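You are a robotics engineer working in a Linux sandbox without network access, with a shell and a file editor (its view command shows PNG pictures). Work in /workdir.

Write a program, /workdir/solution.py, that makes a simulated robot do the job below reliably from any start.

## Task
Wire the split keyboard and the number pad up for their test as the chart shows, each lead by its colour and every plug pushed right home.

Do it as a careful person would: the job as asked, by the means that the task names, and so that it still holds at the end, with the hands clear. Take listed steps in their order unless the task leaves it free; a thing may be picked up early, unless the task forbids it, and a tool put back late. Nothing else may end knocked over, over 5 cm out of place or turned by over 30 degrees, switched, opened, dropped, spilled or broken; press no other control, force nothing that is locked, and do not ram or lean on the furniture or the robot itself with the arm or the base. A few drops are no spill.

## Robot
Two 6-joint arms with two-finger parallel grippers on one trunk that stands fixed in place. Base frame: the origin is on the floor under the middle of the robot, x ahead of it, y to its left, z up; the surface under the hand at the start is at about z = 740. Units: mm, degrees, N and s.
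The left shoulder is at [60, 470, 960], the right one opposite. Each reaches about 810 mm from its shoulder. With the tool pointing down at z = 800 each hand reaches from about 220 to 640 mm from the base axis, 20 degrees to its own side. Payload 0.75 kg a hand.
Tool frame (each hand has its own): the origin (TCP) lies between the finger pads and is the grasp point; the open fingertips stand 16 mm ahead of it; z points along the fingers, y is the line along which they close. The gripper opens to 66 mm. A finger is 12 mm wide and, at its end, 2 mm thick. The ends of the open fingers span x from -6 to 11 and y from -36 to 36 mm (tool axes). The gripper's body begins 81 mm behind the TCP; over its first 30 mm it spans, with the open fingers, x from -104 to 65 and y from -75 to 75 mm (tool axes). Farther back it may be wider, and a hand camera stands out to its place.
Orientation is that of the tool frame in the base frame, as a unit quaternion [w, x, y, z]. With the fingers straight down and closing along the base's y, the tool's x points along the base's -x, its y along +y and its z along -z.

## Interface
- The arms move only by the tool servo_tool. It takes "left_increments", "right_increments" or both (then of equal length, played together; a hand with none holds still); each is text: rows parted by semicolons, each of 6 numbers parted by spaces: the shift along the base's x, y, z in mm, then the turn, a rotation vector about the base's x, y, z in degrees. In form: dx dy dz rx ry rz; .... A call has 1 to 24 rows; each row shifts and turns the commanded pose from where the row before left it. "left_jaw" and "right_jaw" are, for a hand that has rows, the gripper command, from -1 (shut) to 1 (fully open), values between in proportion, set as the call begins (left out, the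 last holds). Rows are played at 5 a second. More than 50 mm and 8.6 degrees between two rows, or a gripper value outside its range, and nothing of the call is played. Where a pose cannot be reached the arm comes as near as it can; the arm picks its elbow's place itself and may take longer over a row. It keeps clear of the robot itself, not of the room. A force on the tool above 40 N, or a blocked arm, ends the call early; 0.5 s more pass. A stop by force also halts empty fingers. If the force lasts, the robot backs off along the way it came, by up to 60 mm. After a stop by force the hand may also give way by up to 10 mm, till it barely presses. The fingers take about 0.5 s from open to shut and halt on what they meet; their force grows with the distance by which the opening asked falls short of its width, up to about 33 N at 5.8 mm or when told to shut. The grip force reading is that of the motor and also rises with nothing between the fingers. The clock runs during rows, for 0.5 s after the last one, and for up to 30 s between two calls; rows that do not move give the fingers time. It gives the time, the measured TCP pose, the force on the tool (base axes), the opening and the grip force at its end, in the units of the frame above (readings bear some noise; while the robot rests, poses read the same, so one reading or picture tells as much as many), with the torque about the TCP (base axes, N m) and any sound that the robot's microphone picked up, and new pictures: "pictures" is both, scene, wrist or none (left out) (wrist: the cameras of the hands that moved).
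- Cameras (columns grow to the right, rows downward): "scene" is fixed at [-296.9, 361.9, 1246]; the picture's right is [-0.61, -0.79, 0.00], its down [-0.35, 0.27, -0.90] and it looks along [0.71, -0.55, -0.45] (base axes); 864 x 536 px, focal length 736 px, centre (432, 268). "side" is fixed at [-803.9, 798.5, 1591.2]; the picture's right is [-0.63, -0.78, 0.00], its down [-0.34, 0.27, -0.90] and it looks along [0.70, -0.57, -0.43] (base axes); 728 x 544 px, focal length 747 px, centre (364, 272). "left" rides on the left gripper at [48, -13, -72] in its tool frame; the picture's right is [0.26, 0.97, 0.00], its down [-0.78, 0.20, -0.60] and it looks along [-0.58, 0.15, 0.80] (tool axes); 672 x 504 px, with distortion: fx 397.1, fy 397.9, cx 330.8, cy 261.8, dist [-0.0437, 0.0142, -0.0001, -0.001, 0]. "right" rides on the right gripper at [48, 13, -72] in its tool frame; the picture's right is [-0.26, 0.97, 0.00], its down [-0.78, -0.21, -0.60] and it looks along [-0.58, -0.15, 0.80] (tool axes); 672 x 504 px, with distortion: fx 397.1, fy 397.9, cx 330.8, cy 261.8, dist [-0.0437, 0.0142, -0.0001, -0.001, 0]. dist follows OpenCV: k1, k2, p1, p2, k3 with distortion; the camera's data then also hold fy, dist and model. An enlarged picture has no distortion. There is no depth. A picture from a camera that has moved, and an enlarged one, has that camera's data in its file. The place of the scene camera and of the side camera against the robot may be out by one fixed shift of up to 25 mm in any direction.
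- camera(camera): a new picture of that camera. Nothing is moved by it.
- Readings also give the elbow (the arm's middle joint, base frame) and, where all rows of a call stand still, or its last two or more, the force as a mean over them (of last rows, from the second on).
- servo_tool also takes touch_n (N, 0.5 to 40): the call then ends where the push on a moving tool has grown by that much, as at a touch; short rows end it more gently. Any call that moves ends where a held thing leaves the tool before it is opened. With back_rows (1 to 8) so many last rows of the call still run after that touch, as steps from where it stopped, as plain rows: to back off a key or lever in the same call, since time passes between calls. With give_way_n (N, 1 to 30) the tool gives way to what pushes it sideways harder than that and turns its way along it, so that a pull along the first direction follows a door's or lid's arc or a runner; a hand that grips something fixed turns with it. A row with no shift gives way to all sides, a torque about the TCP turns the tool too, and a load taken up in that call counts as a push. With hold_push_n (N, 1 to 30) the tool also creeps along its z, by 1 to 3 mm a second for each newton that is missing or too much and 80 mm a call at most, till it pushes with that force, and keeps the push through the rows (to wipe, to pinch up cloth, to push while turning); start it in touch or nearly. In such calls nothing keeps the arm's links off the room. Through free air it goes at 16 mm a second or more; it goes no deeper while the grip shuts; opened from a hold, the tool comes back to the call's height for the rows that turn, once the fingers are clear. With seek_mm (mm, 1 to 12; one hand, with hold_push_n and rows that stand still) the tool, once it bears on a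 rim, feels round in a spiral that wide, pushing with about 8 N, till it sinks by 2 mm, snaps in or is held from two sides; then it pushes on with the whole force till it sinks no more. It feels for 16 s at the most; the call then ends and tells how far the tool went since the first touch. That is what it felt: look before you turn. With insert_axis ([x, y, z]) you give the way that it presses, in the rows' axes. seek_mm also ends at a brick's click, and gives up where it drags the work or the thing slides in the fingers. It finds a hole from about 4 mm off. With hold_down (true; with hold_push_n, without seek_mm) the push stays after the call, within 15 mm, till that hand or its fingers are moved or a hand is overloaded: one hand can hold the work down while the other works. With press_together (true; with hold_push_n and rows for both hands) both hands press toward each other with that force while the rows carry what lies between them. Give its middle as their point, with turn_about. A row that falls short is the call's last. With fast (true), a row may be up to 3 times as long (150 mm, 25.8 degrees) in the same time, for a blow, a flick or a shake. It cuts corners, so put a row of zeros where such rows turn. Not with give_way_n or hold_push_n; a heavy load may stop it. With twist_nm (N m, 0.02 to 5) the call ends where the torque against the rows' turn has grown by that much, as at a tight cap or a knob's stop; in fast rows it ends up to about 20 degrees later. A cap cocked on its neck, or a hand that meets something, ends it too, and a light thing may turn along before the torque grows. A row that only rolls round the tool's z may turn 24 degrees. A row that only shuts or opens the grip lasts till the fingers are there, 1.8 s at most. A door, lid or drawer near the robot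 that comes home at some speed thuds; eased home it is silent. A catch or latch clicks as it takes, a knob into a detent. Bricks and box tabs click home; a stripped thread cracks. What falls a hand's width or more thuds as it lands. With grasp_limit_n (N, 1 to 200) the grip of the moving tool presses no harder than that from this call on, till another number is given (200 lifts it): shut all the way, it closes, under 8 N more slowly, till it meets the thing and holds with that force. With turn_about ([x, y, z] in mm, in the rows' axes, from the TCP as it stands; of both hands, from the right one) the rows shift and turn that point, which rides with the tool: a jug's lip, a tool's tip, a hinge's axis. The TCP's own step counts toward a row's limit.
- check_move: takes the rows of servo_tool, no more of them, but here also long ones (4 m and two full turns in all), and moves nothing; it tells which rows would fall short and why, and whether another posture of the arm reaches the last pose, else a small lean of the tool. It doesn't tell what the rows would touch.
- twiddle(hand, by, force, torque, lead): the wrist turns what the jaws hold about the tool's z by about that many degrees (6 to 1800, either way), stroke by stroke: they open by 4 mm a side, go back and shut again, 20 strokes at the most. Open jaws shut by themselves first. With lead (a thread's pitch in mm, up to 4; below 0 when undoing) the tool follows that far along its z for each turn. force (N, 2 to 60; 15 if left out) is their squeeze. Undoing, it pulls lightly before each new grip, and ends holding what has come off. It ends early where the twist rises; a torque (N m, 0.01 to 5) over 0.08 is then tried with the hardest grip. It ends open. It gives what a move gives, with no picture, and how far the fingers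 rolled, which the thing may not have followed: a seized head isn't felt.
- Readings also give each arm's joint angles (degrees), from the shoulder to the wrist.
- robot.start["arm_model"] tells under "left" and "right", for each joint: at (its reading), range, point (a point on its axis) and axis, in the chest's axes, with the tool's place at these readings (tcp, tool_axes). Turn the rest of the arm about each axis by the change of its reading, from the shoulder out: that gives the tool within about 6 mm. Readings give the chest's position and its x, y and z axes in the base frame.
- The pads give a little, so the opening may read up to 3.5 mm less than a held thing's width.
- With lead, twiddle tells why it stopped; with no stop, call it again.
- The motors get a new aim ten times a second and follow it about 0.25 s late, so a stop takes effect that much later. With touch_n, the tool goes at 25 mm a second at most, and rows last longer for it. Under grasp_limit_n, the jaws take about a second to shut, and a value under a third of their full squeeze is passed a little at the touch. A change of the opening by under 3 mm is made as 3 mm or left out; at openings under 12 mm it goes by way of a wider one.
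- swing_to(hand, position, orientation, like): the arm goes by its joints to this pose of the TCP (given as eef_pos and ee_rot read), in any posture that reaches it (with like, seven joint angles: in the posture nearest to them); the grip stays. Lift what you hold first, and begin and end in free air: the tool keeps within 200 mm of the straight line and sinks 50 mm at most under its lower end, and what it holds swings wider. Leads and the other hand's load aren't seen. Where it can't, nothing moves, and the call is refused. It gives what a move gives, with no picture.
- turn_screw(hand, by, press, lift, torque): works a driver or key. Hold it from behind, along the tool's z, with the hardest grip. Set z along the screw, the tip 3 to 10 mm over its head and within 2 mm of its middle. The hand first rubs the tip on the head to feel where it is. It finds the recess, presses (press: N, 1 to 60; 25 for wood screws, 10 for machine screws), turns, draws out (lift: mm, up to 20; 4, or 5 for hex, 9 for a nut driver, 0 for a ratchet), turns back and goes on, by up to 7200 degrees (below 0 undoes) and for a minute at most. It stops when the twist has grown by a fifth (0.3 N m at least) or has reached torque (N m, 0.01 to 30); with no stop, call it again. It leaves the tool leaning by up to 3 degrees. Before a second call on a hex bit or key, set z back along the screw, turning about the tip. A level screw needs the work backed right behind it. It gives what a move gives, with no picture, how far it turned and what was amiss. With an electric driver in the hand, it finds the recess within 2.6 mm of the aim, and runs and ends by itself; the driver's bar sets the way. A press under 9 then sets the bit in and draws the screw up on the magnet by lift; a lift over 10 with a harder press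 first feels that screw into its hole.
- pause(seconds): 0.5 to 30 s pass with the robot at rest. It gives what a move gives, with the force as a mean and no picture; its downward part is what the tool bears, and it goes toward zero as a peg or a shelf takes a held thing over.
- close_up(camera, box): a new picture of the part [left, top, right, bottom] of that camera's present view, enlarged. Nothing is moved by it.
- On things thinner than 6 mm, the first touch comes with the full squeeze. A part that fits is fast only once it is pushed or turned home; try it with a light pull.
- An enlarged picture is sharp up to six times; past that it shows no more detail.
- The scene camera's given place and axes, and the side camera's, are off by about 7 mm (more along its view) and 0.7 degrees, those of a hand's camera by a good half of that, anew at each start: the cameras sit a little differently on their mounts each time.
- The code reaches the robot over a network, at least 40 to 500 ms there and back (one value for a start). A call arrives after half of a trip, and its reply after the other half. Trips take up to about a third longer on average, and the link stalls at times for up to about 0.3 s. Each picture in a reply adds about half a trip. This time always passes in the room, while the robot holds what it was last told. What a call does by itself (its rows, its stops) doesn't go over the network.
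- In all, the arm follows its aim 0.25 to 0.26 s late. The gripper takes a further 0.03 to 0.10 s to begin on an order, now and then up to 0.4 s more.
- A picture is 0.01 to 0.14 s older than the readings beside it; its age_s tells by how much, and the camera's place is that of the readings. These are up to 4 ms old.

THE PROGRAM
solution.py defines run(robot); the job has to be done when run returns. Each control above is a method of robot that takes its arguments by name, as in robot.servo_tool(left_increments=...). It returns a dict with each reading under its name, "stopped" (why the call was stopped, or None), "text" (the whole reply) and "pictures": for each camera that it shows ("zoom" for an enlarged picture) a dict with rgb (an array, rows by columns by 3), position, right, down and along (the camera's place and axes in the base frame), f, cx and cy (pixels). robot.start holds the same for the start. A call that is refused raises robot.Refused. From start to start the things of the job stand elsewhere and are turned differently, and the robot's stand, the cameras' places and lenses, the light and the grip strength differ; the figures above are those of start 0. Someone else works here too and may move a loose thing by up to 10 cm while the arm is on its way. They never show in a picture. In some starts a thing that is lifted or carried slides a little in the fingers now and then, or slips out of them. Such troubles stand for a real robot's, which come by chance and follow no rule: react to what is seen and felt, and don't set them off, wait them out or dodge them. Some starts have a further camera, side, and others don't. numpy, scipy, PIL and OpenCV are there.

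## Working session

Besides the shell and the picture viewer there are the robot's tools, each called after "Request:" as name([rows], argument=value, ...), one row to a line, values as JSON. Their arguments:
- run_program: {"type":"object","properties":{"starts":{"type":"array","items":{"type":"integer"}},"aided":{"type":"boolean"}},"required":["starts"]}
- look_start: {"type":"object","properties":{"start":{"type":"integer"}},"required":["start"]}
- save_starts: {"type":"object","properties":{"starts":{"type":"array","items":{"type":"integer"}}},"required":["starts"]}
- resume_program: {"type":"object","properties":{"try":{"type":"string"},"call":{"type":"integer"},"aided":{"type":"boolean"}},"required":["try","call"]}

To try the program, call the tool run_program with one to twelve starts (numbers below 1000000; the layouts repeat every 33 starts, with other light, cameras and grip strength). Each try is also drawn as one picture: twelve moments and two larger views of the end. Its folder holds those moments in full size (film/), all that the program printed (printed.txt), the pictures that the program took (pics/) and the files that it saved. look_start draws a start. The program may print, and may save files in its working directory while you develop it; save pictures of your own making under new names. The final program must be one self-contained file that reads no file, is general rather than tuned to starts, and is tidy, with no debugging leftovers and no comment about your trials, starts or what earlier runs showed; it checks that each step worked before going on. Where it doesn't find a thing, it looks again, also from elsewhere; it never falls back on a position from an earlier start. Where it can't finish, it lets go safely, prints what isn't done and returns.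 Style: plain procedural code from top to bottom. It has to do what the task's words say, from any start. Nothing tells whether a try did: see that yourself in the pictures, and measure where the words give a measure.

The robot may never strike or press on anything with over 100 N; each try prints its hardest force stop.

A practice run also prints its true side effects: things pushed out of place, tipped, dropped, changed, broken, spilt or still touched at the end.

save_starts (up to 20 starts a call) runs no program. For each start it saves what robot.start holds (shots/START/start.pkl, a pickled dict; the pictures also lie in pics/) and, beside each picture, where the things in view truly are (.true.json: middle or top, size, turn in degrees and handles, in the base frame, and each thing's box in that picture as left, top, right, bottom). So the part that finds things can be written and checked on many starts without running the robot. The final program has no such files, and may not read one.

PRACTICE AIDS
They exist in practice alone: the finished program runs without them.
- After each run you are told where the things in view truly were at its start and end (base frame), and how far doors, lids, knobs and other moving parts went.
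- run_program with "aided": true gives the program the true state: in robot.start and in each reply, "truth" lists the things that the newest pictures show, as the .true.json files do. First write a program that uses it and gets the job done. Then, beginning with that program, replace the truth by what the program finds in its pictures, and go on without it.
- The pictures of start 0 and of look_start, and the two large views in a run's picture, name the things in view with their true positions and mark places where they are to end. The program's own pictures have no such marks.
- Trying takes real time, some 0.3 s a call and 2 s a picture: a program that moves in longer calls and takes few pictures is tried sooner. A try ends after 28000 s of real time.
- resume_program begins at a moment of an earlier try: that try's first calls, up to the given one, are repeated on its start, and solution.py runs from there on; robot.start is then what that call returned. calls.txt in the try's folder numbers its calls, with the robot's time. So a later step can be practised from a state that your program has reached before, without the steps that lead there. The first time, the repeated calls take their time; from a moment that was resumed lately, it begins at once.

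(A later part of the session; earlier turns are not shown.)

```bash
                    fits.append({'colour': colour, 'kind': kind, 'pose': pose, 'quality': quality})
    if fits: jot(view, 'plug', **max(fits, key=lambda fit: fit['quality']))  # DEV
    return max(fits, key=lambda fit: fit['quality'], default=None)


def look_down_on(arm, colour, kinds, near):
    """Looks from above at a place where a plug was seen from afar. Gives the plug, with a map of what lies around it, or None."""
    poses = [backed(hand_pose((*near[:2], 885), yaw, tilt), back, 0)
             for tilt, back in ((-15, 5), (0, 15), (15, 45), (30, 90)) for yaw in (0, 45, -45)]
    fly(arm, next((pose for pose in poses if can_reach(arm, pose)), poses[-3]), OPEN)
    view = look(arm)
    plug = see_plug(view, colour, kinds, near, 60)
    if plug is not None:
        middle = place(plug['pose'], MIDDLE)
        plug = see_plug(look(arm, middle, 2.5), colour, kinds, middle, 12)
    if plug is not None:
        corner = np.int32(middle[:2] - 160)
        _, others, unseen = table_maps(view, colour, corner, corner + 320, plug['pose'][2, 3])
        plug.update({'map': np.maximum(others, 0.04 * unseen), 'map corner': corner})
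    return plug


def find_plug(job, socket):
    """Searches the table for the free plug that belongs in a socket. Gives the plug, or None."""
    colour, mate = socket['colour'], next(other for other in job['sockets'] if other['colour'] == socket['colour'] and other is not socket)
    kinds = [socket['kind']] if mate['done'] else [socket['kind'], mate['kind']]
    front, y = job['places']['tester'][0], mouth_of(socket)[1, 3]
    outward = np.sign(y - mouth_of(mate)[1, 3])
    stands = sorted(itertools.product((front - 200, front - 290), (230, 70, -110, -290, -470, -600)),
                    key=lambda stand: abs(stand[1] - y - 60) + 2 * (front - stand[0]))
    doubtful = []
    for x, y in stands + [(None, None)]:
        if x is None:
            spots = [pose for _, pose in sorted(doubtful, key=lambda spot: -spot[0])[:6]]
        else:
            arm = take_arm(job, 'left' if y > 0 else 'right')
            fly(arm, hand_pose((max(x, 230), y, 1000), 0, min(0, x - 230) / 6), OPEN)
            view = look(arm)
            spots = []
            for score, pose in spot_plugs(view, socket['kind'], colour, np.int32([150, y - 260]), np.int32([front + 30, y + 260])):
                if mate['done'] and abs(heading(pose)) < 25 and norm(pose[:2, 3] - mouth_of(mate)[:2, 3] - (20, 0)) < 50:
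                    continue
                if score > 0.66 and (mate['done'] or pose[1, 0] * outward > 0):
                    spots.append(pose)
                else:
                    doubtful.append((score, pose))
            say('overview', x, y, [six(pose)[[0, 1, 5]] for pose in spots], len(doubtful))  # DEV
            jot(view, 'points', points=[pose[:3, 3] for pose in spots])  # DEV
        for pose in spots:
            middle = place(pose, MIDDLE)
            plug = look_down_on(take_arm(job, 'left' if middle[1] > 0 else 'right'), colour, kinds, middle)
            if plug and plug['kind'] == socket['kind'] and (mate['done'] or x is None or plug['pose'][1, 0] * outward > 0):
                return plug
    return None


def look_close(arm, plug, hand):
    """Looks at a plug from a pose of the hand just over it and fits it anew. Tells whether it still lies there."""
    fly(arm, hand, 45)
    middle = place(plug['pose'], MIDDLE)
    seen = see_plug(look(arm, middle, 1.6), plug['colour'], [plug['kind']], middle, 35)
    if seen is None or seen['pose'][:3, 0] @ plug['pose'][:3, 0] < 0.9:
        return False
    plug.update(seen)
    return True


def touch_down(arm, hand, opening):
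    """Sets the fingertips down on the table and takes the weight off them."""
    settle(arm, moved(hand, (0, 0, 17)), 1.5, 2, opening=opening)
    go(arm, moved(hand, (0, 0, -1)), stride=6, free=False)
    say('down', six(arm['pose'], hand))  # DEV
    go(arm, moved(arm['pose'], (0, 0, 0.4)), free=False)
    say('eased', six(arm['pose'], hand))  # DEV


def let_go(arm, width):
    """Eases the push off, opens the fingers just enough and takes them away upward."""
    hand = arm['pose']
    go(arm, hand, free=False)
    play(arm, [arm['aim']] * 2, width + 12)
    go(arm, backed(hand, 2, 20), backed(hand, 20, 75), stride=20)


def rake(job, plug):
    """Draws a plug out from before the devices, with the shut fingertips set down behind its boot."""
    boot = (-BODY - 6, 0, 0)
    side, tilt = serving(job, place(plug['pose'], boot) + (0, 0, 20))
    arm, hand = take_arm(job, side), hand_pose((0, 0, 0), 0, max(tilt, 25))
    if not look_close(arm, plug, moved(hand, place(plug['pose'], MIDDLE) - place(hand, HEEL) + (-35, 0, 60))):
        return
    hand = moved(hand, place(plug['pose'], boot) - place(hand, HEEL) + (7, 0, -BODIES[plug['kind']][1] / 2))
    settle(arm, moved(hand, (-14, 0, 19)), 1.5, 2, opening=0)
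    go(arm, moved(hand, (0, 0, 17)), stride=6, free=False)
    hand[0, 3] = min(hand[0, 3], arm['pose'][0, 3] + 1)
    go(arm, hand, stride=6, free=False)
    hand[2, 3] = arm['pose'][2, 3] + 0.5
    way = 95 - row_line(job, hand[1, 3]) + place(hand, HEEL)[0]
    go(arm, moved(hand, (-way, 0, 0)), stride=10, free=False)
    go(arm, moved(hand, (4 - way, 0, 15)), moved(hand, (-way, 0, 90)))


def draw_out(job, plug, chance):
    """Takes a plug by its cord and draws it back, out from among the other leads."""
    pose = plug['pose']
    ways = [(crowding(plug, pose, behind) + behind / 1000 + 0.03 * chance.random(), behind, side)
            for behind in (42, 50, 58, 66) for side in PARK
            if can_take(job['arms'][side], grasp_pose(plug, 10, 0, behind)) and not is_cramped(job, pose, behind)]
    if not ways:
        return rake(job, plug)
    _, behind, side = min(ways)
    arm, shifts = take_arm(job, side), []
    for back, across in itertools.product((35, 50, 65, 80), range(-60, 61, 15)):
        shift = pose[:3, :3] @ (-back, across, 0) * (1, 1, 0)
        new = moved(pose, shift)
        if new[0, 3] > 250 and not is_cramped(job, moved(new, (10, 0, 0))) and can_reach(arm, moved(grasp_pose(plug, 10, 0, behind), shift)):
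            shifts.append((sum(crowding(plug, new, at) for at in (5, HOLD, 27)) + norm(shift) / 2000 + 0.02 * chance.random(), tuple(shift)))
    if not shifts:
        return rake(job, plug)
    say('DRAW OUT', behind, side, min(shifts))  # DEV
    if look_close(arm, plug, backed(grasp_pose(plug, 10, 0, 30), 15, 50)):
        touch_down(arm, grasp_pose(plug, 10, 0, behind), CORD + 13)
        play(arm, [arm['aim']] * 4, 0)
        go(arm, moved(arm['pose'], (0, 0, 5)), moved(arm['pose'], np.add(min(shifts)[1], (0, 0, 4))), stride=10)
        let_go(arm, CORD)


def holds(arm, plug):
    return BODIES[plug['kind']][0] - 3.5 < arm['width'] < BODIES[plug['kind']][0] + 0.5


def pick_up(arm, plug, tilt, turned=0):
    """Takes a plug off the table and lifts it. Tells whether it is in the fingers."""
    width = BODIES[plug['kind']][0]
    if not look_close(arm, plug, backed(grasp_pose(plug, tilt, turned), 15, 32)):
        return False
    hand = grasp_pose(plug, tilt, turned)
    touch_down(arm, hand, width + 13)
    play(arm, [arm['aim']] * 4, 0)
    plug['held'] = inverse(arm['pose']) @ plug['pose']
    say('gripped', arm['width'], six(plug['held'], frame(DOWN)) * [-1, 1, -1, 1, 1, 1])  # DEV
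    if not holds(arm, plug):
        let_go(arm, width)
        return False
    go(arm, moved(hand, (0, 0, CARRY - hand[2, 3])), stride=20)
    return holds(arm, plug)


def put_down(arm, plug, pose):
    """Lays the held plug on the table, placed and turned as the pose is."""
    flat = frame(turn([0, 0, np.radians(heading(pose))]), (*pose[:2, 3], TABLE + BODIES[plug['kind']][1] / 2))
    hand = flat @ inverse(plug['held'])
    go(arm, *[moved(pose, (0, 0, CARRY - pose[2, 3])) for pose in (arm['pose'], hand)], moved(hand, (0, 0, 14)), stride=25)
    for height in (6, 1, -4, -9):
        if go(arm, moved(hand, (0, 0, height)), stride=6, free=False)['stopped'] or arm['pose'][2, 3] > hand[2, 3] + height + 2:
            break
    go(arm, moved(arm['pose'], (0, 0, 1.5)), free=False)
    let_go(arm, BODIES[plug['kind']][0])


def bring_in_reach(job, plug, socket):
    """Lays a plug where the hand that serves its socket can take it."""
    pose, server = plug['pose'], job['arms'][socket['side']]
    places = [frame(turn([0, 0, np.radians(np.clip(heading(pose), -yaw, yaw))]), (x, y, pose[2, 3]))
              for x in np.arange(job['places']['tester'][0] - 90, 240, -30) for y in pose[1, 3] + np.arange(-180, 181, 30) for yaw in (90, 45)]
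    places.sort(key=lambda new: norm(new[:3, 3] - pose[:3, 3]) + 500 * crowding(plug, new))
    ways = [(side, tilt, turned) for turned in (0, 180) for tilt in (20, 10, 0) for side in PARK
            if can_take(job['arms'][side], grasp_pose(plug, tilt, turned))]
    for new in places:
        there = {**plug, 'pose': new}
        away = np.sign(new[1, 3] - server['pivots'][0, 1])
        if all(can_take(server, moved(grasp_pose(there, socket['tilt']), shift)) for shift in ((0, 0, 0), (30, 30 * away, 0))):
            for side, tilt, turned in ways:
                if can_take(job['arms'][side], grasp_pose(there, tilt, turned)):
                    say('RELOCATE', side, tilt, turned, six(new))  # DEV
                    arm = take_arm(job, side)
                    if pick_up(arm, plug, tilt, turned):
                        put_down(arm, plug, new)
                    return


# ---------------------------------------------------------------- plugging in

def see_held(arm, plug):
    """Fits the plug in the fingers anew. Gives the enlarged view, or None if the plug isn't there."""
    if not holds(arm, plug):
        return None
    view, held = look(arm, place(arm['pose'], PINCH - (8, 0, 0)), 1.9), plug['held']
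    square = frame(turn([0, np.arctan2(held[2, 0], -held[0, 0]), 0]) @ DOWN, held[:3, 3] * (1, 0, 1))
    doubt = np.r_[3, 0.6, 2, np.radians([2, 5, 1.5])]
    pose, quality = fit_plug(view, plug['kind'], plug['colour'], view['hand'] @ square, doubt)
    jot(view, 'plug', kind=plug['kind'], colour=plug['colour'], pose=pose, quality=quality, hidden=True)  # DEV
    plug['held'] = inverse(view['hand']) @ pose
    say('held', six(plug['held'], frame(DOWN)) * [-1, 1, -1, 1, 1, 1], quality)  # DEV
    return view if quality > 0.4 else None


def see_both(arm, plug, socket, reaches, doubt):
    """Fits the held plug and the face before it anew. Gives how many patches of the face agree, or None if the plug is lost."""
    view = see_held(arm, plug)
    if view is None:
        return None
    parts = [place(view['hand'] @ plug['held'], part) for part in plug_parts(plug['kind'])]
    views = [hiding(each, parts, 0.3) for each in (view, look(arm))]
    doubt = np.r_[[doubt] * 3, np.radians([0.5] * 3)]
    socket['face'], found, shown = fit_face(views, socket['face'], socket['patches'], reaches, 0.7, doubt)
    for v in views: jot(v, 'face', pose=socket['face'], centres=[m['centre'] for m, _ in found])  # DEV
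    say('face', six(socket['face']), shown, len(found), ''.join(m['name'][0] for m, _ in found), max([norm(m[2]) for m in D['misses']]))  # DEV
    return len(found)


def pin_tip(plug):
    return plug['held'] @ frame(origin=(PINS[plug['kind']][0], 0, 0))


def hand_for(plug, mouth, tip):
    """The hand's pose that holds the plug in line with a socket, its tip at this point of the mouth's frame."""
    return mouth @ frame(origin=tip) @ inverse(pin_tip(plug))


def tip_in(arm, plug, mouth):
    return (inverse(mouth) @ arm['pose'] @ pin_tip(plug))[:3, 3]


def enter(arm, plug, mouth):
    """Feels the pin into the mouth with a light push, along the camera's line of sight. Tells whether it sank in."""
    sight = -place(inverse(mouth), (hand_for(plug, mouth, (0, 0, 0)) @ arm['mount'])[:3, 3])
    sight /= sight[0]
    settle(arm, hand_for(plug, mouth, -2.5 * sight), (1.5, 0.7, 0.7), 3, pin_tip(plug)[:3, 3], stride=6)
    say('ready', tip_in(arm, plug, mouth) + 2.5 * sight)  # DEV
    go(arm, hand_for(plug, mouth, 0.7 * sight), stride=3, free=False)
    drift = np.zeros(3)
    for step in range(14):
        tip = tip_in(arm, plug, mouth)
        say('feel', step, tip[0], (tip - tip[0] * sight)[1:], arm['force'])  # DEV
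        if tip[0] > 3:
            return True
        around = max(0, 0.45 * np.sqrt(step) - 0.3) * np.array([0, np.cos(2.4 * step), np.sin(2.4 * step)])
        wanted = min(tip[0] + 0.5, 1.5) * sight * (0, 1, 1) + around + (tip[0] + 0.5, 0, 0)
        if go(arm, hand_for(plug, mouth, wanted - drift), push=(4 + 0.3 * step) * mouth[:3, 0], free=False)['stopped']:
            break
        drift += 0.4 * np.clip(tip_in(arm, plug, mouth) - wanted, -2, 2) * (0, 1, 1)
    return False


def push_home(arm, plug, mouth):
    """Pushes the plug in, harder and harder, straight along its axis."""
    length, force = PINS[plug['kind']][0], 4
    for _ in range(16):
        tip = tip_in(arm, plug, mouth)
        ahead = np.clip(length - 1 - tip[0], 1, 6 if force < 12 else 1)
        stopped = go(arm, hand_for(plug, mouth, (tip[0] + ahead, 0, 0)), push=force * mouth[:3, 0], stride=4, free=False)['stopped']
        now = tip_in(arm, plug, mouth)
        say('push', force, now, arm['snaps'], arm['force'])  # DEV
        if now[0] - tip[0] < 2.5 or now[0] > length - 2:
            force += 8
        if stopped or force > 30 or not holds(arm, plug):
            break


def insert(arm, plug, socket):
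    """Brings the held plug to its socket and pushes it home. Tells whether it snapped in."""
    if see_held(arm, plug) is None:
        return False
    start, hand = arm['pose'], hand_for(plug, mouth_of(socket), (-22, 0, 0))
    go(arm, moved(start, (min(0, hand[0, 3] - 40 - start[0, 3]), 0, 0)), moved(hand, (-40, 0, CARRY - hand[2, 3])),
       moved(hand, (-10, 0, 15)), stride=25)
    go(arm, hand)
    if not see_both(arm, plug, socket, (6, 3, 1.5, 1), 5):
        return False
    for attempt in range(3):
        go(arm, hand_for(plug, mouth_of(socket), (-12, 0, 0)), stride=10)
        if not see_both(arm, plug, socket, (3, 1.5, 1), 2):
            return False
        if attempt == 0: checkpoint('enter', {**D['job'], 'plug': plug, 'socket': socket})  # DEV
        mouth, snaps = mouth_of(socket), arm['snaps']
        if enter(arm, plug, mouth):
            push_home(arm, plug, mouth)
        p2, s2 = dict(plug), dict(socket); see_both(arm, p2, s2, (3, 1.5, 1), 2); say('SEEN', plug['kind'], socket['device'], attempt, arm['snaps'] > snaps, tip_in(arm, p2, mouth_of(s2)) - (PINS[plug['kind']][0] * (arm['snaps'] > snaps), 0, 0))  # DEV
        if arm['snaps'] > snaps:
            return True
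        go(arm, hand_for(plug, mouth, tip_in(arm, plug, mouth) * (0, 1, 1) - (4, 0, 0)), stride=6, free=False)
    return False


# ---------------------------------------------------------------- the job

CHART = [('white', 'tester', 'MIC'), ('white', 'microphone', 'OUT'), ('black', 'tester', 'POWER'), ('black', 'supply', 'OUT'),
         ('red', 'left half', 'LINK'), ('yellow', 'tester', 'PAD'), ('yellow', 'number pad', 'USB'), ('red', 'right half', 'LINK'),
         ('blue', 'tester', 'KEYS'), ('blue', 'left half', 'USB')]


def plug_in(job, socket):
    """Finds the plug that belongs in a socket, frees it if need be, and pushes it home."""
    missed = False
    for _ in range(5):
        plug = find_plug(job, socket)
        if plug is None:
            return
        say('PLUG', plug['colour'], plug['kind'], six(plug['pose']), plug['quality'], socket['device'], 'row', row_line(job, plug['pose'][1, 3]), 'crowd', crowding(plug, plug['pose']))  # DEV
        if is_cramped(job, plug['pose']):
            say('RAKE')  # DEV
            rake(job, plug)
        elif missed or crowding(plug, plug['pose']) > 0.08:
            draw_out(job, plug, job['chance'])
            missed = False
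        elif not can_take(job['arms'][socket['side']], grasp_pose(plug, socket['tilt'])):
            bring_in_reach(job, plug, socket)
        elif not pick_up(arm := take_arm(job, socket['side']), plug, socket['tilt']):
            missed = True
        elif insert(arm, plug, socket):
            let_go(arm, BODIES[plug['kind']][0])
            socket['done'] = True
            return
        else:
            put_down(arm, plug, moved(mouth_of(socket), (-110, 0, 0)))
            return  # DEV


def run(robot):
    robot = Spy(robot)  # DEV
    job = restore(robot)  # DEV
    if job is None:  # DEV
        job = {'arms': {side: make_arm(robot, side) for side in PARK}, 'chance': np.random.default_rng(0),
               'sockets': [{'colour': colour, 'device': device, 'label': label, 'done': False,
                            'kind': FACES[device]['sockets'][label][0], 'across': FACES[device]['sockets'][label][1]}
                           for colour, device, label in CHART]}
        for arm in job['arms'].values():
            calibrate(arm)
        find_row(job)
        for device in FACES:
            if 'screws' in FACES[device]:
                push_to_rail(job, device)
            for socket in sorted(job['sockets'], key=lambda socket: socket['across']):
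                if socket['device'] == device:
                    survey(job, socket)
    D['job'] = job  # DEV
    for socket in job['sockets']:
        if socket.get('tried'): continue  # DEV
        checkpoint(socket['colour'] + ' ' + socket['device'], job)  # DEV
        if all('face' in other for other in job['sockets'] if other['colour'] == socket['colour']):
            plug_in(job, socket)
        socket['tried'] = True  # DEV
        if not socket['done']:
            print('Not done: the %(colour)s lead is not in the %(label)s socket of the %(device)s.' % socket)
            if sum(s.get('tried', 0) and not s['done'] for s in job['sockets']) > 1: break  # DEV
    for side, arm in job['arms'].items():
        fly(arm, hand_pose(PARK[side]), OPEN)
E
cat > solution.py <<'E'
import sys; sys.path.insert(0,'/workdir/dev')
from job import *
E
cat > dev/a4.py <<'E'
from view import *
run='014_start19'
for n,t,d in marks(run):
    if t=='calib' and d['zoom']==1:
        v=load(run,n); t0=time.time(); f,q=seek_face(v,face_marks(d['name']),frame(origin=d['p']),(35,35,25)); print(d['name'],d['tag_'],six(f),'%.2f %.1fs'%(q,time.time()-t0))
run='013_start19'
for n,c,k,y in ((549,'white','large jack',-290),(551,'white','large jack',-110),(551,'black','power',-110),(551,'yellow','wide usb',-110)):
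    v=load(run,n); t0=time.time(); print(n,c,[(round(float(s),2),six(p)[[0,1,5]]) for s,p in spot_plugs(v,k,c,np.int32([150,y-260]),np.int32([500,y+260]))],time.time()-t0)
print(see_plug(load(run,540),'white',['large jack'],np.array([375,-155,747]),35))
v=load(run,3); S=pickle.load(open('/workdir/shots/19/start.pkl','rb'))
class R: start=S
arm=make_arm(R,'left'); v0=load(run,2); m,q=fit_mount({**arm['view'],'soft':v0['soft'],'pose':arm['stated mount']},66); print(six(m,arm['stated mount']),q)
E
cd tmp; sed -i 's/v=load(run,3); //' ../dev/a4.py; ls ../runs/013_start19/v | head -3; python3 ../dev/a4.py
```

```text
0002.pkl
0002.png
0004.pkl
right half A [450.68 213.87 771.18  -1.14   2.15   1.32] 0.94 0.3s
right half B [455.38 228.26 769.27   1.1    2.08   1.86] 0.65 0.3s
right half C [459.09 216.66 774.45  -1.44   0.56   0.2 ] 0.60 0.3s
left half A [464.08  81.79 771.92  -4.05   4.76  -4.11] 0.78 0.4s
left half B [470.93  90.12 766.83   1.21   1.25   0.89] 0.56 0.4s
left half C [471.08  81.68 772.53  -0.27   1.53   0.37] 0.71 0.4s
number pad A [464.09 -50.9  788.7   -0.49  -1.54   0.01] 0.77 0.3s
number pad B [462.12 -45.06 789.9    0.22  -3.28  -0.1 ] 0.64 0.3s
number pad C [463.69 -49.9  785.88  -0.62  -1.05  -0.43] 0.75 0.3s
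tester A [ 468.52 -232.98  788.41   -0.92   -1.3     0.18] 0.93 1.1s
tester B [ 465.15 -225.12  788.48    0.28   -0.86    0.92] 0.92 1.1s
tester C [ 465.71 -232.45  785.89   -0.36   -0.32   -0.24] 0.93 1.0s
microphone A [ 466.27 -399.77  787.49   -1.     -0.39    0.22] 0.97 0.6s
microphone B [ 465.21 -391.2   787.66    0.31   -0.67    1.11] 0.97 0.5s
microphone C [ 465.18 -393.84  787.32    0.11   -0.43    0.66] 0.96 0.5s
supply A [ 467.83 -499.02  788.46   -0.91   -0.65    0.32] 0.98 0.6s
supply B [ 465.82 -497.45  787.21   -0.48   -0.53    0.25] 0.98 0.5s
supply C [ 463.9  -500.71  783.03   -0.34    0.16    0.03] 0.97 0.5s
549 white [(0.99, array([ 506., -424.,    0.])), (0.86, array([ 394.79, -144.84,   70.  ])), (0.68, array([ 484.21, -513.57,  170.  ])), (0.56, array([ 485.88, -487.  ,  150.  ]))] 0.08171939849853516
551 white [(0.92, array([ 435.57,  134.21, -100.  ])), (0.75, array([ 396.79, -144.84,   70.  ])), (0.74, array([ 484.21, -335.57,  170.  ])), (0.57, array([442.43, 118.21, -80.  ])), (0.5, array([ 288.21,  117.57, -170.  ]))] 0.07728767395019531
551 black [(0.78, array([ 358.43, -214.21,   80.  ])), (0.74, array([ 329.  , -357.88,   60.  ])), (0.66, array([ 220., -214.,   90.])), (0.52, array([ 485.88, -135.  ,  150.  ])), (0.46, array([ 220., -264.,  -90.]))] 0.07102537155151367
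551 yellow [(1.0, array([ 506., -174.,    0.])), (1.0, array([508., -60.,   0.]))] 0.0695943832397461
{'colour': 'white', 'kind': 'large jack', 'pose': array([[   0.31,   -0.95,    0.  ,  378.5 ],
       [   0.95,    0.31,    0.04, -139.78],
       [  -0.04,   -0.01,    1.  ,  747.38],
       [   0.  ,    0.  ,    0.  ,    1.  ]]), 'quality': np.float64(0.7215544979339683)}
[-1.59  2.17 -3.86 -0.39  0.01  0.12] 0.9861405120392599
```

```bash
cd /workdir; wc -l dev/*.py; cat dev/faces.py
```

```text
   12 dev/a1.py
    8 dev/a2.py
   44 dev/a3.py
   12 dev/a4.py
   17 dev/experiment.py
  274 dev/faces.py
   38 dev/fingers.py
   51 dev/hooks.py
  525 dev/job.py
   35 dev/kin.py
   57 dev/lib.py
   38 dev/m0.py
   23 dev/m1.py
  162 dev/motion.py
  145 dev/plugs.py
   12 dev/show.py
   23 dev/t1.py
   15 dev/t10.py
   51 dev/t11.py
   11 dev/t12.py
   14 dev/t13.py
   22 dev/t14.py
   23 dev/t2.py
   20 dev/t3.py
   22 dev/t4.py
   23 dev/t5.py
   20 dev/t6.py
   29 dev/t7.py
   34 dev/t8.py
   23 dev/t9.py
   39 dev/view.py
 1822 total
"""Wires the split keyboard and the number pad up for their test, as the chart shows.

All seeing is done with the hands' cameras. Lengths are in millimetres; a pose is a 4 x 4 matrix in the base frame.
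"""
import itertools

import cv2
import numpy as np
from numpy.linalg import inv as inverse, norm
from PIL import Image, ImageDraw, ImageFont
from scipy.spatial.transform import Rotation
import sys; sys.path.insert(0, '/workdir/dev'); from hooks import *  # DEV

# ---------------------------------------------------------------- geometry and pictures


def turn(vector):
    return Rotation.from_rotvec(vector).as_matrix()


def turn_vector(matrix):
    return Rotation.from_matrix(matrix).as_rotvec()


def frame(axes=np.eye(3), origin=(0, 0, 0)):
    pose = np.eye(4)
    pose[:3, :3], pose[:3, 3] = axes, origin
    return pose


def nudge(step):
    """A small change of pose, from a shift and a rotation vector."""
    return frame(turn(step[3:]), step[:3])


def gap(start, end):
    """The step of the nudge that takes one frame to the other."""
    change = inverse(start) @ end
    return np.r_[change[:3, 3], turn_vector(change[:3, :3])]


def place(pose, points):
    return np.asarray(points, float) @ pose[:3, :3].T + pose[:3, 3]


def moved(pose, shift):
    return frame(pose[:3, :3], pose[:3, 3] + shift)


def heading(pose):
    """The turn of a hand or a plug about the vertical, in degrees."""
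    return np.degrees(np.arctan2(-pose[0, 1], pose[1, 1]))


def solve(misses, step, doubt, rounds=4):
    """Robust least squares: misses gives rows of errors in units of their noise; step is expected within doubt of zero."""
    for _ in range(rounds):
        now = misses(step)
        slope = np.stack([(misses(step + 1e-3 * unit) - now).ravel() * 1e3 for unit in np.diag(doubt)], 1)
        change = np.zeros(len(step))
        for width in (8, 4, 2):
            left = now + (slope @ change).reshape(now.shape)
            weighted = slope.T * np.repeat(1 / (1 + (left ** 2).sum(1) / width ** 2), now.shape[1])
            change = -np.linalg.solve(weighted @ slope + np.eye(len(step)), weighted @ now.ravel() + step / doubt)
        step = step + change * doubt
    return step


def make_view(picture):
    """A picture with its camera's data; 'clear' is 1 where nothing on the hand hides the view."""
    rgb = picture['rgb'].astype(np.float32)
    axes = np.array([picture['right'], picture['down'], picture['along']]).T
    return {'rgb': rgb, 'soft': cv2.GaussianBlur(rgb, (0, 0), 1.0), 'grey': rgb.mean(axis=2),
            'clear': np.ones(rgb.shape[:2], np.float32),
            'pose': frame(Rotation.from_matrix(axes).as_matrix(), picture['position']),
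            'focal': np.array([picture['f'], picture.get('fy', picture['f'])]),
            'centre': np.array([picture['cx'], picture['cy']]),
            'dist': np.array(picture.get('dist', np.zeros(5)), float)}


def pixels(view, points):
    local = place(inverse(view['pose']), points)
    flat = np.clip(local[..., :2] / np.maximum(local[..., 2:], 1.0), -2, 2)
    x, y = flat[..., 0], flat[..., 1]
    k1, k2, p1, p2, k3 = view['dist']
    r2 = x * x + y * y
    radial = 1 + r2 * (k1 + r2 * (k2 + r2 * k3))
    bent = np.stack([x * radial + 2 * p1 * x * y + p2 * (r2 + 2 * x * x),
                     y * radial + p1 * (r2 + 2 * y * y) + 2 * p2 * x * y], -1)
    return bent * view['focal'] + view['centre']


def sample(image, spots):
    return cv2.remap(image, spots.astype(np.float32), None, cv2.INTER_LINEAR)


def hiding(view, solids, margin):
    """The view, less what these convex solids hide; the margin is in millimetres at the fingertips."""
    hidden = np.zeros(view['clear'].shape, np.uint8)
    for corners in solids:
        cv2.fillConvexPoly(hidden, cv2.convexHull(np.int32(np.round(pixels(view, corners)))), 1)
    size = 2 * int(margin * view['focal'][0] / 95) + 1
    return {**view, 'clear': view['clear'] * (cv2.dilate(hidden, np.ones((size, size))) == 0)}


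# ---------------------------------------------------------------- the faces of the devices
# A face's frame: origin in its middle, level with the sockets; x into the device, z up.
# Sockets: kind and place across. Words: place across and down, width, height. Screws and plate: half their width.

MOUTHS = {'small jack': (4.7, 4.7), 'large jack': (7.6, 7.6), 'power': (6.7, 6.7),
          'narrow usb': (9.6, 3.7), 'wide usb': (13.2, 5.7)}
FACES = {
    'right half': {'sockets': {'LINK': ('small jack', 35)}, 'screws': 55,
                   'words': [('LINK', 20.05, -0.22, 13.8, 4.5)]},
    'left half': {'sockets': {'LINK': ('small jack', -35), 'USB': ('narrow usb', 35)}, 'screws': 55,
                  'words': [('LINK', -19.7, -0.22, 13.8, 4.5), ('USB', 20.1, -0.22, 13.6, 4.6)]},
    'number pad': {'sockets': {'USB': ('narrow usb', 10)}, 'screws': 41,
                   'words': [('USB', -5.15, -0.22, 13.6, 4.6)]},
    'tester': {'sockets': {'PAD': ('wide usb', -72), 'KEYS': ('wide usb', -24),
                           'MIC': ('large jack', 24), 'POWER': ('power', 72)}, 'plate': 96,
               'words': [('PAD', -71.8, -15.3, 21.4, 7.6), ('KEYS', -23.9, -15.3, 28.7, 7.8),
                         ('MIC', 23.9, -15.3, 19.1, 7.8), ('POWER', 71.9, -15.2, 32.2, 6.2),
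                         ('KEY', -50.4, 25, 23.9, 8.3), ('MATRIX', -12, 25, 44.9, 8.3), ('TESTER', 38.5, 25, 48, 8.3)]},
    'microphone': {'sockets': {'OUT': ('large jack', 0)}, 'plate': 28.05,
                   'words': [('OUT', 0.05, -15.3, 23, 7.8), ('MICROPHONE', -0.2, 25.05, 49.9, 5.4)]},
    'supply': {'sockets': {'OUT': ('power', 0)}, 'plate': 31,
               'words': [('OUT', 0.05, -15.3, 23, 7.8), ('SUPPLY', -8, 25.2, 37.5, 6.8)]},
}
FINE = 6.0  # pixels a millimetre, in pictures of a face


def on_face(across, down, depth=0.0):
    return np.array([depth, -across, -down], float)


def face_marks(device):
    """What there is to know a face by: for each mark its name, its centre, its look and how exactly it can be placed."""
    face, marks = FACES[device], []

    def add(name, centre, ink, error):
        look = -cv2.GaussianBlur(ink.astype(np.float32), (0, 0), 0.25 * FINE)
        marks.append({'name': name, 'centre': centre, 'look': look, 'error': error})

    def canvas(width, height):
        return np.meshgrid(*[np.arange(-int(size * FINE / 2), int(size * FINE / 2) + 1) / FINE for size in (width, height)])

    def soft(inside):
        return np.clip(inside * FINE + 0.5, 0, 1)

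    def oval(width, height, margin):
        u, v = canvas(width + 2 * margin, height + 2 * margin)
        return soft((1 - np.hypot(2 * u / width, 2 * v / height)) * height / 2)

    for text, across, down, width, height in face['words']:
        sheet = Image.new('L', (90 * len(text), 130))
        ImageDraw.Draw(sheet).text((10, 10), text, 255, ImageFont.load_default(80), stroke_width=2)
        size = (int(width * FINE / 2) * 2 + 1, int(height * FINE / 2) * 2 + 1)
        ink = np.array(sheet.crop(sheet.getbbox()).resize(size, Image.BOX)) / 255
        add('word', on_face(across, down), np.pad(ink, int(1.5 * FINE)), 0.2)
    for kind, across in face['sockets'].values():
        width, height = MOUTHS[kind]
        u, v = canvas(width + 4, height + 4)
        slot = soft(width / 2 - abs(u)) * soft(height / 2 - abs(v))
        add('mouth', on_face(across, 0), slot if 'usb' in kind else oval(width, height, 2), 0.06)
    if 'screws' in face:
        for side, (depth, height) in itertools.product((-1, 1), ((5, 3), (99, 2))):
            add('screw', on_face(side * face['screws'], -11.65, depth), oval(4.5, height, 1.3), 0.15)
    else:
        u, v = canvas(8, 8)
        for side, (level, end) in itertools.product((-1, 1), ((-24.1, -1), (33.65, 1))):
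            add('corner', on_face(side * (face['plate'] - 2), level), 1 - soft(2 - side * u) * soft(2 - end * v), 0.1)
    return marks


def flatten(view, layer, face, centre, half_size, density=FINE):
    """A layer of the view as it falls on a plane parallel to the face, around a centre."""
    u, v = np.meshgrid(*[np.arange(-half, half + 1) / density for half in half_size])
    return sample(view[layer], pixels(view, place(face, centre + np.stack([0 * u, -u, -v], -1))))


def half_size_of(mark):
    return np.array(mark['look'].shape[::-1]) // 2


def view_of(views, face, mark):
    """The first of the views that shows the mark, or None."""
    return next((view for view in views
                 if flatten(view, 'clear', face, mark['centre'], half_size_of(mark) // 3, FINE / 3).mean() > 0.9), None)


def likeness(view, face, mark, reach, density=FINE):
    """How like the mark the picture is, for each shift within reach."""
    half = np.ceil(half_size_of(mark) * density / FINE).astype(int)
    look = cv2.resize(mark['look'], tuple(2 * half + 1), interpolation=cv2.INTER_AREA)
    seen = flatten(view, 'grey', face, mark['centre'], half + np.round(np.array(reach) * density).astype(int), density)
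    contrast = cv2.matchTemplate(seen, look - look.mean(), cv2.TM_CCORR) / (look.std() * look.size)
    return cv2.matchTemplate(seen, look, cv2.TM_CCOEFF_NORMED) * np.clip(contrast / 3, 0, 1)


def peak(score):
    """Where a map of scores is highest, counted from its middle, and how high."""
    row, column = np.unravel_index(np.argmax(score), score.shape)
    at = np.array([column, row], float)
    for axis, line in enumerate((score[row], score[:, column])):
        i = int(at[axis])
        if 0 < i < len(line) - 1:
            at[axis] += 0.5 * (line[i - 1] - line[i + 1]) / (line[i - 1] - 2 * line[i] + line[i + 1] - 1e-9)
    return at - np.array(score.shape[::-1]) // 2, score[row, column]


def vote(view, face, marks, reach, density=1.5):
    """The face, slid in its plane to where most of its marks are seen, and how strongly they agree."""
    slack = np.ones((3, 3))
    total = sum(cv2.dilate(np.clip(likeness(view, face, mark, reach, density) - 0.3, 0, 1) ** 2, slack) * mark['look'].size ** 0.25
                for mark in marks if mark['centre'][0] < 50)
    shift, score = peak(cv2.blur(total, slack.shape))
    return face @ frame(origin=on_face(*shift / density)), score


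def fit_face(views, face, marks, reaches, least, doubt, prior=None):
    """The face's pose from its marks, in views from one place; also the marks that agree, with their scores, and how many are in view."""
    prior = face if prior is None else prior
    eye = views[0]['pose'][:3, 3]
    for reach in reaches:
        shown = [(mark, view) for mark in marks if (view := view_of(views, face, mark))]
        found = [(mark, *peak(likeness(view, face, mark, (reach, reach)))) for mark, view in shown]
        found = [(mark, shift / FINE, score) for mark, shift, score in found if score > least]
        if not found:
            return face, [], len(shown)
        centres = np.array([mark['centre'] for mark, _, _ in found])
        errors = np.array([[mark['error'] * max(1, reach)] for mark, _, _ in found])
        seen = place(face, [mark['centre'] + on_face(*shift) for mark, shift, _ in found])

        def misses(step):
            back = inverse(prior @ nudge(step))
            start, rays = place(back, eye), (seen - eye) @ back[:3, :3].T
            return (centres - start - rays * (centres[:, :1] - start[0]) / rays[:, :1])[:, 1:]

        step = solve(lambda step: misses(step) / errors, gap(prior, face), doubt)
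        face = prior @ nudge(step)
    D['misses'] = [(m['name'], m['centre'], miss, s) for (m, _, s), miss in zip(found, misses(step))]  # DEV
    return face, [(mark, score) for (mark, _, score), miss in zip(found, misses(step)) if norm(miss) < 0.7], len(shown)


def seek_face(view, marks, guess, spread):
    """Searches for a face within a spread (depth, across, down) of a guess. Gives its pose and a quality from 0 to 1."""
    ray = guess[:3, 3] - view['pose'][:3, 3]
    steps = int(np.ceil(spread[0] / ray[0] / 0.07))
    tried = [vote(view, moved(guess, ray * (np.exp(0.07 * step) - 1)) @ frame(turn([roll, 0, 0])), marks, spread[1:])
             for step in range(-steps, steps + 1) for roll in np.radians([-6, -3, 0, 3, 6])]
    doubt = np.r_[20, 20, 20, np.radians([3, 3, 6])]
    fits = []
    for face, _ in sorted(tried, key=lambda trial: -trial[1])[:4]:
        prior = frame(guess[:3, :3], face[:3, 3])
        face = fit_face([view], face, [mark for mark in marks if mark['centre'][0] < 50], (3, 2), 0.55, doubt, prior)[0]
        face, found, shown = fit_face([view], face, marks, (8, 2, 1), 0.55, doubt, prior)
        fits.append((face, sum(score for _, score in found) / max(shown, 5, 0.5 * len(marks))))
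    return max(fits, key=lambda fit: fit[1])


def face_patches(views, face, marks):
    """Small pieces of the picture of a face, to know it again by when the fingers hide most of it."""
    patches = []
    for mark in marks:
        wide, high = half_size_of(mark)
        pieces = max(1, round(wide / (3.5 * FINE))) if mark['name'] == 'word' else 1
        for piece in range(pieces):
            patch = {**mark, 'centre': mark['centre'] + on_face((2 * piece + 1 - pieces) * wide / pieces / FINE, 0),
                     'look': mark['look'][:, :2 * (wide // pieces) + 1], 'error': 0.06 if mark['name'] == 'mouth' else 0.1}
            if view := view_of(views, face, patch):
                patch['look'] = flatten(view, 'grey', face, patch['centre'], half_size_of(patch))
                if patch['look'].std() > 2 and patch['look'].min() > 0:
                    patches.append(patch)
    return patches
```

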